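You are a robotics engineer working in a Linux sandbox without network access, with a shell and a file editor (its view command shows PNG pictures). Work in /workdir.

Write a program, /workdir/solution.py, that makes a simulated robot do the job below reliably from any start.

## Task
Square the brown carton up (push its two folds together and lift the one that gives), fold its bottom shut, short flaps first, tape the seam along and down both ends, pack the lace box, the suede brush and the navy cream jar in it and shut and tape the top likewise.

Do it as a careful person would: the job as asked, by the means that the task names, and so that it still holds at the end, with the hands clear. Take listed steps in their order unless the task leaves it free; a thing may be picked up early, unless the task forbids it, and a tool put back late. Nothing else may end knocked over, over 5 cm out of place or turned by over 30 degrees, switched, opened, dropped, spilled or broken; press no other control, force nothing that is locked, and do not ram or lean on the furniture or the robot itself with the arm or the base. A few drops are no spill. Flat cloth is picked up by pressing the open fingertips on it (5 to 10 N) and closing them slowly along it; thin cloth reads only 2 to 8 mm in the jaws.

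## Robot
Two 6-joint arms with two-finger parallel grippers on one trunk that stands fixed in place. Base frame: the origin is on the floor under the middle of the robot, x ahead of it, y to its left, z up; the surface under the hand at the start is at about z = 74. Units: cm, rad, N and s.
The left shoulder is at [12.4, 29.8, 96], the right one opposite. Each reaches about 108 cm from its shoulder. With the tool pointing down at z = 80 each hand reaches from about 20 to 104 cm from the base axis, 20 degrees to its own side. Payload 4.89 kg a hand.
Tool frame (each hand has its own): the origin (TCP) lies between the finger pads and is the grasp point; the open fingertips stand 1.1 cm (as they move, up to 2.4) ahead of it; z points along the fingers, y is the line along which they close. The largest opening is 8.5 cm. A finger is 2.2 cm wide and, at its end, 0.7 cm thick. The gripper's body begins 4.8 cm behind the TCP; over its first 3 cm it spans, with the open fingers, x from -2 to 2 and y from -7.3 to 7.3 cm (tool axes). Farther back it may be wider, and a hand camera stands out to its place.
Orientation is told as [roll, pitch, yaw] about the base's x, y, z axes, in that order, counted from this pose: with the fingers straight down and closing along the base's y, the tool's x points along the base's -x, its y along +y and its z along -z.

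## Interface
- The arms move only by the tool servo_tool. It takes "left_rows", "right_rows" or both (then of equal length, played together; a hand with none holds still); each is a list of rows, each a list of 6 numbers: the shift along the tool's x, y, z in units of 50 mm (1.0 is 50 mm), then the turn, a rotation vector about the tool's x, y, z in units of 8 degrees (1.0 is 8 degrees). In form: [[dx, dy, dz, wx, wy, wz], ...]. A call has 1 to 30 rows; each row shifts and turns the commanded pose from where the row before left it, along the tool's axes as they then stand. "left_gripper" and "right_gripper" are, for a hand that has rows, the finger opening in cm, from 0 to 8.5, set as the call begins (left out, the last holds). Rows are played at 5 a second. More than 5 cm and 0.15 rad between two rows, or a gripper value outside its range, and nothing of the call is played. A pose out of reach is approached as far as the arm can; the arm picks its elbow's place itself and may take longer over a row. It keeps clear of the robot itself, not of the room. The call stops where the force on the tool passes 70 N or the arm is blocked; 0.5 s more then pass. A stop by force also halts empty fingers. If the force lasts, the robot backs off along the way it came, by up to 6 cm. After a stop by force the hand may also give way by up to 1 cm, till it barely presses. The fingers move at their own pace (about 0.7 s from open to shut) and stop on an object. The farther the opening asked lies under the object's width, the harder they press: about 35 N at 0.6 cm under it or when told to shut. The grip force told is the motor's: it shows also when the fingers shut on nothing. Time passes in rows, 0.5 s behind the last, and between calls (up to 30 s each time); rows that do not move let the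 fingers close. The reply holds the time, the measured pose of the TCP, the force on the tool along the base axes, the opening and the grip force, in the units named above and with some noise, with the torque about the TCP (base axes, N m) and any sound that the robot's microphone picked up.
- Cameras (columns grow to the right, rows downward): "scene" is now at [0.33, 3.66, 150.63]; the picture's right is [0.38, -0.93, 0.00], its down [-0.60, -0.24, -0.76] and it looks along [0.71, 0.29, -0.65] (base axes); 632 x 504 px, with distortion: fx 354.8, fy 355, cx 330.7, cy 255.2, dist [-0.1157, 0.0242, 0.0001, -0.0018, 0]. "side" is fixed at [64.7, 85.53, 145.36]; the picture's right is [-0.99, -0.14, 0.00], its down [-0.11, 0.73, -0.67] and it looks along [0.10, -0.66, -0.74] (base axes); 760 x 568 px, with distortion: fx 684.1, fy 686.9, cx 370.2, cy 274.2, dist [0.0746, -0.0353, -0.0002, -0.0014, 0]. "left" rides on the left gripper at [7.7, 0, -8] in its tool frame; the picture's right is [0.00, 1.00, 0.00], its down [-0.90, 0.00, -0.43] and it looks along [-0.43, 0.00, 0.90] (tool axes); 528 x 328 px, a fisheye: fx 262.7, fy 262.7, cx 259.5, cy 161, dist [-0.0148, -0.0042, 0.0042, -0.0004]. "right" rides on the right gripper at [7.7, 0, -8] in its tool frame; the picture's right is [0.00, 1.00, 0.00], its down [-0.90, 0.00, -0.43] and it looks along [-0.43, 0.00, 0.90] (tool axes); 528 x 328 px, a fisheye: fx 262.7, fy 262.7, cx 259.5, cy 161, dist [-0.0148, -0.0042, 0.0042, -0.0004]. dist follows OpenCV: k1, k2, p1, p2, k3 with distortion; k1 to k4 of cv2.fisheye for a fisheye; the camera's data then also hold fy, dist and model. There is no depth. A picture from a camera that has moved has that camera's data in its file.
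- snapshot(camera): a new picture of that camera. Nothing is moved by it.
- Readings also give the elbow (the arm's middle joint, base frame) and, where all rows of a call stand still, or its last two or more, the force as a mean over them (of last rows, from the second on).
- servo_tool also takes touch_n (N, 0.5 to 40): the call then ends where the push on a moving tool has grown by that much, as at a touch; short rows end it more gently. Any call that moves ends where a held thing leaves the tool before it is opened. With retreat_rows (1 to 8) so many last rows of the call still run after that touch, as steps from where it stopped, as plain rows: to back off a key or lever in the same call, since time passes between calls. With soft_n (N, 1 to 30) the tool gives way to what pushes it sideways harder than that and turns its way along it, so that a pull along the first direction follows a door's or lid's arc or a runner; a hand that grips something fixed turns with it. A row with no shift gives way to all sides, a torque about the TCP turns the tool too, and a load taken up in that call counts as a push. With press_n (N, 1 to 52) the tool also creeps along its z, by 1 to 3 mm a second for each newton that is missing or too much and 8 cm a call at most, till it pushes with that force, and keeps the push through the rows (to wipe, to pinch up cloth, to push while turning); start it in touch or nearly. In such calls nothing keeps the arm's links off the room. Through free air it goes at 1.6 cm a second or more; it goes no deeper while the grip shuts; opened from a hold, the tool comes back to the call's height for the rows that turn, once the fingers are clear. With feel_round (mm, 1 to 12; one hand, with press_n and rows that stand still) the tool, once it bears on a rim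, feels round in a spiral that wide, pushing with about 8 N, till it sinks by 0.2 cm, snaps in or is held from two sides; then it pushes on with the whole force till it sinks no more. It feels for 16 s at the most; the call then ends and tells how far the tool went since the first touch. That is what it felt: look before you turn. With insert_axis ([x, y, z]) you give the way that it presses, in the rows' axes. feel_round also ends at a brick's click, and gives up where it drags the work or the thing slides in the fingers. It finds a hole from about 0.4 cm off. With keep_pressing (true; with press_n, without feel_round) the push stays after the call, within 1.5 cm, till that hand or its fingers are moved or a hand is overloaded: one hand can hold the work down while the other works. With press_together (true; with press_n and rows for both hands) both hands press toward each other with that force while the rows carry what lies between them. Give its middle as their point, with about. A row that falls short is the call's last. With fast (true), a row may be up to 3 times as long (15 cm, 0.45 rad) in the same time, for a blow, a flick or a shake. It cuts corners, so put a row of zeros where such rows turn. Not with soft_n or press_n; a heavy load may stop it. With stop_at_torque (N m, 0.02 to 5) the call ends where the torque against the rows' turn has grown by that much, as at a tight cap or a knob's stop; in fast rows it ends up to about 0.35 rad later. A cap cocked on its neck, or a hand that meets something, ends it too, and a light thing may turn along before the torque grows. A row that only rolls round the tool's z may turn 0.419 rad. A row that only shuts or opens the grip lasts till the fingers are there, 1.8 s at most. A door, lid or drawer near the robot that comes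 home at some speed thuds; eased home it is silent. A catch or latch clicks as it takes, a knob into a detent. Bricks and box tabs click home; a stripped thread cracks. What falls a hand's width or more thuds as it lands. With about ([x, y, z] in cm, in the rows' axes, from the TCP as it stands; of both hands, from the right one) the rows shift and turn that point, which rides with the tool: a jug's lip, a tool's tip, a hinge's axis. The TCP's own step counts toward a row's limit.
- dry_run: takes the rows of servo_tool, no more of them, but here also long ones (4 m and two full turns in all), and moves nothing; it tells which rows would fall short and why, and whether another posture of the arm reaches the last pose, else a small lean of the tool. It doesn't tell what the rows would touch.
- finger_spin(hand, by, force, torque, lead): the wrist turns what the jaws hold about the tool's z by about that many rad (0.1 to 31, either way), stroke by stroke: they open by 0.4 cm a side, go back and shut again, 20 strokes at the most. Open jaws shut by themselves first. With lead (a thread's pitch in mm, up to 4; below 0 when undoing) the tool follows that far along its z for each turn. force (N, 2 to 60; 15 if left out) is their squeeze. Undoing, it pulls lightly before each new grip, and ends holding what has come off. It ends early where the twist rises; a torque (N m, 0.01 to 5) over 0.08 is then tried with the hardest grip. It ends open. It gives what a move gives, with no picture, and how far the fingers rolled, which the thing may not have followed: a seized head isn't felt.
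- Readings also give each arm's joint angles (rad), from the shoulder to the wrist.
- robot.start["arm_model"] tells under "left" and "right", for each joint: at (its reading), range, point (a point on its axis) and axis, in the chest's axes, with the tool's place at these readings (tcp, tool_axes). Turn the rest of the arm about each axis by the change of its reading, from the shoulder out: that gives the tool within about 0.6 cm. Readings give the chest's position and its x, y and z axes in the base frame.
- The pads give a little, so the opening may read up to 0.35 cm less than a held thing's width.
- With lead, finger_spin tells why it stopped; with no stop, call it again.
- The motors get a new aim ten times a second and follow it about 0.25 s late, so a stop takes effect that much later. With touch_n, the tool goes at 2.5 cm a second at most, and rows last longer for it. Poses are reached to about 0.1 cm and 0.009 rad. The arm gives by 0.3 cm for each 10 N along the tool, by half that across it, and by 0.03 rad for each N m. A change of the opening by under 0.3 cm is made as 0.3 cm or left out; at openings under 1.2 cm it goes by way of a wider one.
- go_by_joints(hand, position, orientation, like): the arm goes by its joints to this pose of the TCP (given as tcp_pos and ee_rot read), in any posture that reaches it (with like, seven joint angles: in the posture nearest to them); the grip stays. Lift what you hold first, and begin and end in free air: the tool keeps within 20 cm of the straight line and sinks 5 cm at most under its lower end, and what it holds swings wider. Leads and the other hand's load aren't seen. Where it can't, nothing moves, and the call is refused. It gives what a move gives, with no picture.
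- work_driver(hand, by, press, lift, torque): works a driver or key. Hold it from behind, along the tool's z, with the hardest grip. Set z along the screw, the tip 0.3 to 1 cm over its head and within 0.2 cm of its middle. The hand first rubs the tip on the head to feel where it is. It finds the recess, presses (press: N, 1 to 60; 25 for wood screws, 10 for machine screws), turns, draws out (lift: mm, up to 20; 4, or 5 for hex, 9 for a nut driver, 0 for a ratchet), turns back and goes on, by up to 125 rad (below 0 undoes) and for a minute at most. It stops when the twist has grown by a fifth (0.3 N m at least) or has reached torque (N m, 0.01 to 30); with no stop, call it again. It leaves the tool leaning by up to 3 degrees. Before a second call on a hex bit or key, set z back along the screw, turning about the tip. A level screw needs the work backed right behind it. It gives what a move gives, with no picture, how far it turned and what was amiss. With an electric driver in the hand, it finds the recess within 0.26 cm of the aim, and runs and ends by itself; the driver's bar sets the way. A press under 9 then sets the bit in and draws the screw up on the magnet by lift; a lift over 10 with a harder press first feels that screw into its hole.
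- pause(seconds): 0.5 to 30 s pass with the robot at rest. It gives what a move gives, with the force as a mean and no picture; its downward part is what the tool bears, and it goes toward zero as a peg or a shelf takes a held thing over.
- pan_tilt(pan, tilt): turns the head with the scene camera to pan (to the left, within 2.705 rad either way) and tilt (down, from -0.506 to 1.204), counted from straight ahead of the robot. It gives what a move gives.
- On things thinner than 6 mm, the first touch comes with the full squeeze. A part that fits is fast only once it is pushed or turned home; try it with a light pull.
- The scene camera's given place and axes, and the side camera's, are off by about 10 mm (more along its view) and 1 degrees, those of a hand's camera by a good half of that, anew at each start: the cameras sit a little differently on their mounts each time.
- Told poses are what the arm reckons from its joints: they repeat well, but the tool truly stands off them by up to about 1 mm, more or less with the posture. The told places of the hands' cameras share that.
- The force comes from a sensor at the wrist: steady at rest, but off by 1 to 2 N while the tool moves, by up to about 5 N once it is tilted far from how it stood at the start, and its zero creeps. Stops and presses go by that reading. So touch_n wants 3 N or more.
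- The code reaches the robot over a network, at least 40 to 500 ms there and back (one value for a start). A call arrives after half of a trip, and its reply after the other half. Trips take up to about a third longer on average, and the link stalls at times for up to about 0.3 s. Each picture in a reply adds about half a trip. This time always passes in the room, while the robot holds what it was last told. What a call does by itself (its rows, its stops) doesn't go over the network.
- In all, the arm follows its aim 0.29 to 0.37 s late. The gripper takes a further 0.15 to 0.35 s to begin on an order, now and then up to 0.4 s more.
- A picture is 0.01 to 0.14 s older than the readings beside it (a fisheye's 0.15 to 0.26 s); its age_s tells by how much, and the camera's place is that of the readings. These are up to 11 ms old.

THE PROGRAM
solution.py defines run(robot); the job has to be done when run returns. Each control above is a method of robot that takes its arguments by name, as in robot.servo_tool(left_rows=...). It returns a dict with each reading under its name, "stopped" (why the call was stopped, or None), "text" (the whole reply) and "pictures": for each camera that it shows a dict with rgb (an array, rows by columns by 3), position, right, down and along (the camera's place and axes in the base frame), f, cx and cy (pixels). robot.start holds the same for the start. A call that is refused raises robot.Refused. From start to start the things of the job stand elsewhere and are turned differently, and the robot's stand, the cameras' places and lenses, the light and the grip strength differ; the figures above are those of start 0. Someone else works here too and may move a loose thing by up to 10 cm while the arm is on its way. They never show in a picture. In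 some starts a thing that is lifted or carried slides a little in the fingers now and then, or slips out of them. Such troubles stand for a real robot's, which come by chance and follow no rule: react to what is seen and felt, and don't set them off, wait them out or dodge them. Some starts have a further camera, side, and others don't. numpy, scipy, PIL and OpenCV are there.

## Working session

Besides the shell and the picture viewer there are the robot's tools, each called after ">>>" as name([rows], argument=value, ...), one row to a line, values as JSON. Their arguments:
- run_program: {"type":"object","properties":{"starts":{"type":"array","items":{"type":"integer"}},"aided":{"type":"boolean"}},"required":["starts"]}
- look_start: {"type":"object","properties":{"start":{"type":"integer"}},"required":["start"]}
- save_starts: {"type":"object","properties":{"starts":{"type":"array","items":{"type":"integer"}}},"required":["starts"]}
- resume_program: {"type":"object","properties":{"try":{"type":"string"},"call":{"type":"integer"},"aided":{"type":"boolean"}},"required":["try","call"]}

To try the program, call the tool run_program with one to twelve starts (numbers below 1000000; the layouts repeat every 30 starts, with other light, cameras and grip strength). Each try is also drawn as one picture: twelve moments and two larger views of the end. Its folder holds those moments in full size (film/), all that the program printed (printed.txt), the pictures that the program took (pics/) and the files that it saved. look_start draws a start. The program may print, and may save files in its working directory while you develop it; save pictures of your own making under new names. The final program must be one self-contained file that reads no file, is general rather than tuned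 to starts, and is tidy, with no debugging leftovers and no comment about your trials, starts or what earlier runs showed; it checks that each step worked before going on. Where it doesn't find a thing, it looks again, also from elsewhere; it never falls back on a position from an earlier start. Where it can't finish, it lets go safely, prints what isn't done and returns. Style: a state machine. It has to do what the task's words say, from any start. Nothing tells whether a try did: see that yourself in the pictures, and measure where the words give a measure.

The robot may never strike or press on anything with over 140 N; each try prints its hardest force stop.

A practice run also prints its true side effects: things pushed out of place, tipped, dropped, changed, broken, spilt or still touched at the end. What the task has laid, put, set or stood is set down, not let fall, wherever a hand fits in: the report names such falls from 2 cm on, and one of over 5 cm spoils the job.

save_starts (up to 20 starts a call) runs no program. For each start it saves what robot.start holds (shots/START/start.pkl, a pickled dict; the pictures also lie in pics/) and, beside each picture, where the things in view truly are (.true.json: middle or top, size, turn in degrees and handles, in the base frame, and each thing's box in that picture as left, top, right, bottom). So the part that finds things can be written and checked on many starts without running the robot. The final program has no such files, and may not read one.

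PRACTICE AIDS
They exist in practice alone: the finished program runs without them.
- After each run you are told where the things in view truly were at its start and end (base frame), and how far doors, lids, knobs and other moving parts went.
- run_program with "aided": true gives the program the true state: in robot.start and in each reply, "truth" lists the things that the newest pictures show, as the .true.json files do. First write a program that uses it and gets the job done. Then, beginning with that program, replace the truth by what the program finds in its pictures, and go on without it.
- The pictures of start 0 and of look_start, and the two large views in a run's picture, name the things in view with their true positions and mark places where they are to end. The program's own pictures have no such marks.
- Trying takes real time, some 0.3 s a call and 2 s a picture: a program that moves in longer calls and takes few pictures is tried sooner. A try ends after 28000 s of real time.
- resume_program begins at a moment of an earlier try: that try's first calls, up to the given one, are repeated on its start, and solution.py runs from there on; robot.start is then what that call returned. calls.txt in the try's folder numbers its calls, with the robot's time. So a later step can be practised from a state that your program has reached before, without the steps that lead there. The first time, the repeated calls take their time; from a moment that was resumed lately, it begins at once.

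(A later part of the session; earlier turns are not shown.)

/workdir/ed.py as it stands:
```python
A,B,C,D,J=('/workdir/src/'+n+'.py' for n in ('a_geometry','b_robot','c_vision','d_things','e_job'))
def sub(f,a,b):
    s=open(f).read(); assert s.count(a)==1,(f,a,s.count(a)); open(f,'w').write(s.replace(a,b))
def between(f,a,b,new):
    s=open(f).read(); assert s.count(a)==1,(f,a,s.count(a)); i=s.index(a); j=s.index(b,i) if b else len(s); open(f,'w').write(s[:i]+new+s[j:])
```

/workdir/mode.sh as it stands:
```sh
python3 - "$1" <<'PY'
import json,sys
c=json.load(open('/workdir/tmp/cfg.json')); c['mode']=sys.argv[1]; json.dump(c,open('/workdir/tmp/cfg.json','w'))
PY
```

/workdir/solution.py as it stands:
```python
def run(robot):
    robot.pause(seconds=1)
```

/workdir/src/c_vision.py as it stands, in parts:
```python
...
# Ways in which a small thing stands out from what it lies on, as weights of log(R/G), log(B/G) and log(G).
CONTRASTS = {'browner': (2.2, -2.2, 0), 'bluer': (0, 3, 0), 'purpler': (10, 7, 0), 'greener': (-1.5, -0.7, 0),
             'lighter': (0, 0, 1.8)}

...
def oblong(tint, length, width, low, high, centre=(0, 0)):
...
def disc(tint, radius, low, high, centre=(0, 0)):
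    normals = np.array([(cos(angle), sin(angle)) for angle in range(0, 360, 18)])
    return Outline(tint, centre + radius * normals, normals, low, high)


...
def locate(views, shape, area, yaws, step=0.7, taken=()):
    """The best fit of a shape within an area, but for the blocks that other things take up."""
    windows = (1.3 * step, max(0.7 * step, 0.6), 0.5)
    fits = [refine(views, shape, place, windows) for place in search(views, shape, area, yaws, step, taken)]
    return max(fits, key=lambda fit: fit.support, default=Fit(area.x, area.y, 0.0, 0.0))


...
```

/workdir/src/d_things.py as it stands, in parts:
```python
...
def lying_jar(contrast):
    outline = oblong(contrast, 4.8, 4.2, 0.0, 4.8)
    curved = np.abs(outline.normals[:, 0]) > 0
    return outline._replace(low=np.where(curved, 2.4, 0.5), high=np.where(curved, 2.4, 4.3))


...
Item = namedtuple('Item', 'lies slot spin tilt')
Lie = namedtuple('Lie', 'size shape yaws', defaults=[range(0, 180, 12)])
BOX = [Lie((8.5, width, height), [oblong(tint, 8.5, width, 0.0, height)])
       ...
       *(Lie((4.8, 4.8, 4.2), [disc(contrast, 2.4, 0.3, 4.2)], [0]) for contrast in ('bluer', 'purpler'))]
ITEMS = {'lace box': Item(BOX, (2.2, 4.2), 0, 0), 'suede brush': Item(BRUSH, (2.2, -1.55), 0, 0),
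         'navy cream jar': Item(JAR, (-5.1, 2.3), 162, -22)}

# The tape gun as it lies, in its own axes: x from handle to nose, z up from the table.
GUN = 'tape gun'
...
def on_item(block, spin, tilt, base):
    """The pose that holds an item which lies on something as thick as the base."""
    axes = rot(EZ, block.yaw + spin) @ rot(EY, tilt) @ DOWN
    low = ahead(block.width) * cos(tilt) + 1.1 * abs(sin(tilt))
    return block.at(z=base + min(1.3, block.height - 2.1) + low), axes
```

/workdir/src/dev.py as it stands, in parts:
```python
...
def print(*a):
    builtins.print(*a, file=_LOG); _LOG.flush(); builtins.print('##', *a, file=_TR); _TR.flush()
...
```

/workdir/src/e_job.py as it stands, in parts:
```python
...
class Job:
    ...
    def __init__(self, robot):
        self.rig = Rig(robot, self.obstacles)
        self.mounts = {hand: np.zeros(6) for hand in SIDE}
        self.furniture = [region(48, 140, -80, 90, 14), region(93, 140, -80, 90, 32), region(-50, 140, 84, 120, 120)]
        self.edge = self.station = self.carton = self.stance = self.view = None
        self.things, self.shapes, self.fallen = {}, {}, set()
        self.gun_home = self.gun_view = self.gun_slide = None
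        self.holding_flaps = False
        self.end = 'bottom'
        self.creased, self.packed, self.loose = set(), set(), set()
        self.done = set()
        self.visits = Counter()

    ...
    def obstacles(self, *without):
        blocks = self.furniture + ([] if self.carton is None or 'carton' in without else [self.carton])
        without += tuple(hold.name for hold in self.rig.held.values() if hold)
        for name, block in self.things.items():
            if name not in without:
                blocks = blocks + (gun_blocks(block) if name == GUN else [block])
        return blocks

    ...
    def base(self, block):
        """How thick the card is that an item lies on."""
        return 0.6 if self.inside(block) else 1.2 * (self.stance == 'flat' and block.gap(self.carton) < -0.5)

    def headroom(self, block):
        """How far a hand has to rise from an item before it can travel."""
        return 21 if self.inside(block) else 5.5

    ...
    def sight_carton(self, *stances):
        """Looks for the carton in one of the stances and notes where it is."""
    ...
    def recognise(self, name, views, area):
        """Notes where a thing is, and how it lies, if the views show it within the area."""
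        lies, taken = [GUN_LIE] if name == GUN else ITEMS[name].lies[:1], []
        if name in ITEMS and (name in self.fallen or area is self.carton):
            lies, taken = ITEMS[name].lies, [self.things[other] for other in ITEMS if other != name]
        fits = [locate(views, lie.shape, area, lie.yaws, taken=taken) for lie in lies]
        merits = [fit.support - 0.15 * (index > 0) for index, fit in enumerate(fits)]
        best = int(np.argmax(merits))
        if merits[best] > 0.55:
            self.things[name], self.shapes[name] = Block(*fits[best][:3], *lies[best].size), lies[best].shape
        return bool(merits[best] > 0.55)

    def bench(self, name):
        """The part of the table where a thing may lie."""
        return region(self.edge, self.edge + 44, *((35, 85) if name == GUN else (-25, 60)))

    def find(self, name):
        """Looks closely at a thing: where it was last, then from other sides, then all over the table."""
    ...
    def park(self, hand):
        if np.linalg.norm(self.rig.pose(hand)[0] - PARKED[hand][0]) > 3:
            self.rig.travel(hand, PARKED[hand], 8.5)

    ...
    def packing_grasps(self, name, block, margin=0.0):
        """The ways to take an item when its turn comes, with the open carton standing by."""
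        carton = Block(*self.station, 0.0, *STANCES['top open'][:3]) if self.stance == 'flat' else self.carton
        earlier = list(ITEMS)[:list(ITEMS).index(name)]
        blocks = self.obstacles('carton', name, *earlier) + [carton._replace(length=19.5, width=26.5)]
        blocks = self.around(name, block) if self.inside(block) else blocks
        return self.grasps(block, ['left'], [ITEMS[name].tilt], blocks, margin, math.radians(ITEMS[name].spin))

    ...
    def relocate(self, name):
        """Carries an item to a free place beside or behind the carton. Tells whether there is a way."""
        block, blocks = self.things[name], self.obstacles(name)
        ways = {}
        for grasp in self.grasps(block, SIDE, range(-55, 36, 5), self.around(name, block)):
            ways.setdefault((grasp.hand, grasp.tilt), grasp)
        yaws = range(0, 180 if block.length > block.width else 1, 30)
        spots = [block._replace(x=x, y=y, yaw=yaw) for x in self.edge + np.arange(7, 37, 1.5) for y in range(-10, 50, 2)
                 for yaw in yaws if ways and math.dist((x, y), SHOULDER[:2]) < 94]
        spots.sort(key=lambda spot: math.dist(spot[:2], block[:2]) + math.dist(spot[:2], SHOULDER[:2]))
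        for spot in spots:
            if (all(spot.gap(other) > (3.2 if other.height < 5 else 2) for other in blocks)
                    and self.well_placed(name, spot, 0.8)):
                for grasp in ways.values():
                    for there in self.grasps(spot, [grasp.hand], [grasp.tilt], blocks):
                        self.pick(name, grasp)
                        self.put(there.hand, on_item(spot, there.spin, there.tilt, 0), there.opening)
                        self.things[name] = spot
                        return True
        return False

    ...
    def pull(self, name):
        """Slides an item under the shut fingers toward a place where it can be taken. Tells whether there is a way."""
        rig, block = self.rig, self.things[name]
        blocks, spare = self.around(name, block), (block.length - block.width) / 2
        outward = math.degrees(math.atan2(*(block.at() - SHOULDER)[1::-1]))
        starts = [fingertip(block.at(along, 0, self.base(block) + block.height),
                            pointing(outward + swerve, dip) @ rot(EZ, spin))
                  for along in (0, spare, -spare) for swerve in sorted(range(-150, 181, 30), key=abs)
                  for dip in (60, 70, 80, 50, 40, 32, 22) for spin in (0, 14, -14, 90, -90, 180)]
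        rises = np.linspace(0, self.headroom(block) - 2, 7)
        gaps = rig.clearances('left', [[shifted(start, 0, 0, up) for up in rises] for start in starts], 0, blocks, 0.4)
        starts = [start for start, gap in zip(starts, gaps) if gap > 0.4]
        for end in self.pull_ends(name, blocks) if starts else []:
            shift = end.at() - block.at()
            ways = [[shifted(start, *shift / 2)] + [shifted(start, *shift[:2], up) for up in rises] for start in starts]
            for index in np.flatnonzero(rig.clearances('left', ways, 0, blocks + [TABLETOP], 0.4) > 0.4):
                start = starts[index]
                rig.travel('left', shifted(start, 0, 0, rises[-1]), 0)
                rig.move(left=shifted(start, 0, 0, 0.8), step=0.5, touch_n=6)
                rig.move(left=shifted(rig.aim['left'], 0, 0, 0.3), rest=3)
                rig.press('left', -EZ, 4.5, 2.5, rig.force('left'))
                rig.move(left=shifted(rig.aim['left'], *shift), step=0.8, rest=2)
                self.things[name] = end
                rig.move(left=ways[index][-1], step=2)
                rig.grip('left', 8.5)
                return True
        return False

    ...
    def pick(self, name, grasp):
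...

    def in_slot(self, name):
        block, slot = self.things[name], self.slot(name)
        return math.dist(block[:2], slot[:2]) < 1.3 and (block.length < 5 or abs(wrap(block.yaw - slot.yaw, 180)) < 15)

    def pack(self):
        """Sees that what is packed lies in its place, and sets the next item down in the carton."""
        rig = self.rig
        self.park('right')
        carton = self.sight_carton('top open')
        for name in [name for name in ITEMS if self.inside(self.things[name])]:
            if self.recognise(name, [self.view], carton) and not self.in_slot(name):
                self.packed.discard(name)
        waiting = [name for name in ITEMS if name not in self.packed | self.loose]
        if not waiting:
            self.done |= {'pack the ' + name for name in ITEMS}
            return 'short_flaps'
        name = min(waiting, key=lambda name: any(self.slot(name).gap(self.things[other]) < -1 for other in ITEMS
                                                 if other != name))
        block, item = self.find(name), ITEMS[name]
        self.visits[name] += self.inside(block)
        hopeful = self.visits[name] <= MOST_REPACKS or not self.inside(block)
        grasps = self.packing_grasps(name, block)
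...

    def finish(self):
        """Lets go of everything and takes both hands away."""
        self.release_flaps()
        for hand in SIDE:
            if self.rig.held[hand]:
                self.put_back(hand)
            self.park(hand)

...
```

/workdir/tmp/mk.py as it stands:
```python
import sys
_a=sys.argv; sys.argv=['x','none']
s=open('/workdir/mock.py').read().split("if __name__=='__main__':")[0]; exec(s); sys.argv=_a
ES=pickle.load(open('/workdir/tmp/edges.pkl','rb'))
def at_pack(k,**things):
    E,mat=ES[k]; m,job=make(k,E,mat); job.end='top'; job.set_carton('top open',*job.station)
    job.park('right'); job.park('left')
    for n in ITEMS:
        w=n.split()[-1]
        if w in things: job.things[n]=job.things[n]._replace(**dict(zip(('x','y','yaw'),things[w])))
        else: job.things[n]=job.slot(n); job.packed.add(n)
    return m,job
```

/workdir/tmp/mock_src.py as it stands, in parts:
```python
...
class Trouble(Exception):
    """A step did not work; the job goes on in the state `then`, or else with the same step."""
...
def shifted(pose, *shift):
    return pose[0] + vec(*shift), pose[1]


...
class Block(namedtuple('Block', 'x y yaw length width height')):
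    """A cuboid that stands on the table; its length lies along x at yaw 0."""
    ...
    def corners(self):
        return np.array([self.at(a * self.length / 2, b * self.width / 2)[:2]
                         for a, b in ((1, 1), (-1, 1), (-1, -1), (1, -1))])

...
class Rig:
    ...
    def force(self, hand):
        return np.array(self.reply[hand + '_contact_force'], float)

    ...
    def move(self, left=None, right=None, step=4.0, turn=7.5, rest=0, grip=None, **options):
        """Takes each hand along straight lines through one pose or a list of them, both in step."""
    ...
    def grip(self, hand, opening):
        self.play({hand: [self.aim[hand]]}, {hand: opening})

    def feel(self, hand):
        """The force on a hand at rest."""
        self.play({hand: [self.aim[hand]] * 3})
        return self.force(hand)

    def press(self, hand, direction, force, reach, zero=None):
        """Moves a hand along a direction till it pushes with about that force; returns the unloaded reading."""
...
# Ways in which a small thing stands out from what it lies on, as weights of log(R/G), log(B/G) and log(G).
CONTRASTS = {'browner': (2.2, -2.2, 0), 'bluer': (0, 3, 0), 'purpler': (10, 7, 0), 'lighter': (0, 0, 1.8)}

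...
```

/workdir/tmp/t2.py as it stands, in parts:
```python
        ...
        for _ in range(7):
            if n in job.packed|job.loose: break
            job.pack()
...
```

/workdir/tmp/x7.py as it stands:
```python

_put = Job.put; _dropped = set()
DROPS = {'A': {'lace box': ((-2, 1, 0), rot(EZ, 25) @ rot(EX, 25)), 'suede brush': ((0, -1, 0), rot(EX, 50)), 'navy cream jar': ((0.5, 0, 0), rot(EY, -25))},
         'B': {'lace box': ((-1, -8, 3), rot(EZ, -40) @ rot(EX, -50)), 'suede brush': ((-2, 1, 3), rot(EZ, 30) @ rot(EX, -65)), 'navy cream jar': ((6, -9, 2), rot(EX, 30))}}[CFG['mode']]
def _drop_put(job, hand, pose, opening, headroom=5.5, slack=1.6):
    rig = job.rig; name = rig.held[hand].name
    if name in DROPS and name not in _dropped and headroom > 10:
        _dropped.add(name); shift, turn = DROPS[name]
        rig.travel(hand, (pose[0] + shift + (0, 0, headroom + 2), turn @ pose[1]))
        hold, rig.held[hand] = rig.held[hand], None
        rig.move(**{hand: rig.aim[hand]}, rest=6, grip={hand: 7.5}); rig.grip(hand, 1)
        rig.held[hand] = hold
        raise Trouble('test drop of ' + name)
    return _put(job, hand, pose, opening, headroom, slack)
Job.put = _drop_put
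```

```bash
cd /workdir; cat > tmp/e6.py <<'E'
from ed import *
between(D,"Lie = namedtuple","ITEMS = {",'''Lie = namedtuple('Lie', 'size shape yaws least_support', defaults=[range(0, 180, 12), 0.55])
BOX = [Lie((8.5, width, height), [oblong('green', 8.5, width, 0.0, height)], least_support=least)
       for width, height, least in ((4.2, 2.6, 0.55), (2.6, 4.2, 0.7))]
BRUSH = [Lie((10.0, 3.6, 4.0), [oblong(tint, 10.1, 3.7, low, 3.8)], least_support=least)
         for tint, low, least in (('brown', 1.5, 0.55), ('browner', 0.5, 0.65), ('lighter', 2.0, 0.52))]
JAR = [Lie((4.8, 4.8, 4.2), [disc('navy', 2.05, 4.2, 4.2)], [0]),
       *(Lie((4.8, 4.5, 4.8), [lying_jar(contrast)], least_support=0.72) for contrast in ('bluer', 'purpler')),
       *(Lie((4.8, 4.8, 4.2), [disc(contrast, 2.4, 0.3, 4.2)], [0], 0.72) for contrast in ('bluer', 'purpler'))]
''')
sub(C,""", 'greener': (-1.5, -0.7, 0),
             'lighter'""",""", 'lighter'""")
between(J,"            lies, taken = ITEMS[name].lies, [","    def bench(",'''            lies, taken = ITEMS[name].lies, [self.things[other] for other in earlier_items(name)]
        fits = [(locate(views, lie.shape, area, lie.yaws, taken=taken), lie) for lie in lies]
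        fit, lie = max(fits, key=lambda pair: pair[0].support - pair[1].least_support)
        if fit.support > lie.least_support:
            self.things[name], self.shapes[name] = Block(*fit[:3], *lie.size), lie.shape
        return bool(fit.support > lie.least_support)

''')
sub(D,"""# The tape gun as it lies""","""
def earlier_items(name):
    return list(ITEMS)[:list(ITEMS).index(name)]


# The tape gun as it lies""")
sub(J,"""        earlier = list(ITEMS)[:list(ITEMS).index(name)]
        blocks = self.obstacles('carton', name, *earlier)""","""        blocks = self.obstacles('carton', name, *earlier_items(name))""")
sub(J,"""                rig.move(left=shifted(start, 0, 0, 0.8), step=0.5, touch_n=6)
                rig.move(left=shifted(rig.aim['left'], 0, 0, 0.3), rest=3)
                rig.press('left', -EZ, 4.5, 2.5, rig.force('left'))
""","""                zero = rig.feel('left')
                rig.move(left=shifted(start, 0, 0, -1), step=0.5, touch_n=4)
                rig.feel('left')
                rig.press('left', -EZ, 4.5, 1.5, zero)
""")
between(J,"    def in_slot(self","    def finish(",'''    def crowds(self, name, other):
        """Whether an item takes up the slot of another or the room that the fingers need there."""
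        block, slot = self.things[name], self.slot(other)
        return name != other and (block.gap(slot) < -1.5 or not self.grasps(slot, ['left'], [ITEMS[other].tilt], [block], -0.3))

    def in_the_way(self, name):
        """Whether an item in the carton hinders a short flap or an item that is still to be packed."""
        block, carton = self.things[name], self.carton
        if block.length < 5:
            block = block._replace(yaw=carton.yaw)
        across = np.abs((block.corners() - carton[:2]) @ rot(EZ, carton.yaw)[:2, 1]).max()
        swing = math.sqrt(FLAP ** 2 - (self.rim() - 1 - block.height) ** 2)
        return across + swing > 12.3 or any(self.crowds(name, other) for other in ITEMS if other not in self.packed)

    def set_in(self, name, grasp):
        self.packed.discard(name)
        self.pick(name, grasp)
        slot, item = self.slot(name), ITEMS[name]
        pose = on_item(slot, item.spin, item.tilt, self.base(slot))
        self.put('left', pose, self.rig.held['left'].width + 1.1, self.headroom(slot))
        self.things[name] = slot
        self.packed.add(name)
        self.rig.grip('left', 8.5)

    def pack(self):
        """Sees how the things in the carton lie, and sets the next item down in its slot."""
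        self.park('right')
        carton = self.sight_carton('top open')
        for name in [name for name in ITEMS if self.inside(self.things[name])]:
            if not (self.recognise(name, [self.view], carton) or name in self.packed):
                self.find(name)
        waiting = [name for name in ITEMS
                   if name not in self.settled and (name not in self.packed or self.in_the_way(name))]
        if not waiting:
            self.done |= {'pack the ' + name for name in ITEMS}
            return 'short_flaps'
        name = min(waiting, key=lambda name: any(self.crowds(other, name) for other in ITEMS))
        block = self.find(name)
        inside, grasps = self.inside(block), self.packing_grasps(name, block)
        self.visits[name] += inside
        hopeful = not inside or self.visits[name] <= MOST_REPACKS
        if hopeful and grasps:
            self.set_in(name, grasps[0])
        elif not (hopeful and (not inside or self.in_the_way(name)) and (self.relocate(name) or self.pull(name))):
            if not inside:
                raise Trouble(f'there is no way to take the {name}')
            print(f'pack: the {name} stays as it lies in the carton')
            self.packed.add(name)
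            self.settled.add(name)
        return 'pack'

''')
sub(J,"self.packed, self.loose","self.packed, self.settled")
sub(J,"""                        self.pick(name, grasp)
                        self.put(there""","""                        self.packed.discard(name)
                        self.pick(name, grasp)
                        self.put(there""")
E
python3 tmp/e6.py; sed -i 's/job.packed|job.loose/job.packed/' tmp/t2.py; cat > tmp/t3.py <<'E'
exec(open('/workdir/tmp/mk.py').read())
m,job=at_pack(1); c=job.carton
for n in ITEMS:
    job.packed=set(earlier_items(n))|{n}; b0=job.slot(n)
    for o in ITEMS:
        if o not in job.packed: job.things[o]=job.things[o]._replace(x=100,y=0)
    print(n)
    for yaw in (0,8,-8,20):
        print(yaw,[''.join('X' if (job.things.__setitem__(n,b0._replace(x=b0.x+dx,y=b0.y+dy,yaw=yaw)) or job.in_the_way(n)) else '.' for dy in np.arange(-2,2.1,0.25)) for dx in (-1,-0.5,0,0.5)])
    job.things[n]=b0
E
python3 tmp/t3.py
```

```text
lace box
0 ['XXXXXX......XXXXX', 'XXXXXX......XXXXX', 'XXXXXX......XXXXX', 'XXXXXX......XXXXX']
8 ['XXXXXX....XXXXXXX', 'XXXXXXX...XXXXXXX', 'XXXXXXX...XXXXXXX', 'XXXXXXX...XXXXXXX']
-8 ['XXXXXXX...XXXXXXX', 'XXXXXXX...XXXXXXX', 'XXXXXXX...XXXXXXX', 'XXXXXXX...XXXXXXX']
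20 ['XXXXXXXXXXXXXXXXX', 'XXXXXXXXXXXXXXXXX', 'XXXXXXXXXXXXXXXXX', 'XXXXXXXXXXXXXXXXX']
suede brush
0 ['.................', '.................', '.................', '.................']
8 ['XX...............', 'XX...............', 'XX...............', 'XX...............']
-8 ['XX...............', 'XX...............', 'XX...............', 'XX...............']
20 ['XXXXX............', 'XXXXX............', 'XXXXX............', 'XXXXX............']
navy cream jar
0 ['............XXXXX', '............XXXXX', '............XXXXX', '............XXXXX']
8 ['............XXXXX', '............XXXXX', '............XXXXX', '............XXXXX']
-8 ['............XXXXX', '............XXXXX', '............XXXXX', '............XXXXX']
20 ['............XXXXX', '............XXXXX', '............XXXXX', '............XXXXX']
```

```bash
cd /workdir && ls && wc -l src/*.py && cat b.sh clean.sh
```

```text
b.sh
cam.py
clean.sh
dv.py
ed.py
kin.py
last.py
lg.sh
lib0.py
log.txt
mock.py
mode.sh
mont.py
off.py
old
pics
runs
shots
solution.py
src
start0
tmp
tr.sh
truth.py
v.py
  164 src/a_geometry.py
  205 src/b_robot.py
  246 src/c_vision.py
  140 src/d_things.py
   83 src/dev.py
  800 src/e_job.py
 1638 total
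# usage: sh b.sh [stop] [try call [state]]
cd /workdir; cat src/a_geometry.py src/b_robot.py src/c_vision.py src/d_things.py src/e_job.py src/dev.py > solution.py
python3 - "$@" <<'PY'
import sys,json
a=sys.argv[1:]+[None]*4
json.dump({'stop':a[0],'try':a[1],'call':int(a[2] or 0),'state':a[3]},open('/workdir/tmp/cfg.json','w'))
PY
python3 -m pyflakes solution.py 2>/dev/null | head; python3 -c "import ast;ast.parse(open('solution.py').read())"
cd /workdir; cat src/a_geometry.py src/b_robot.py src/c_vision.py src/d_things.py src/e_job.py > solution.py; python3 -m pyflakes solution.py 2>/dev/null; python3 -c "import ast;ast.parse(open('solution.py').read())"; wc solution.py
```

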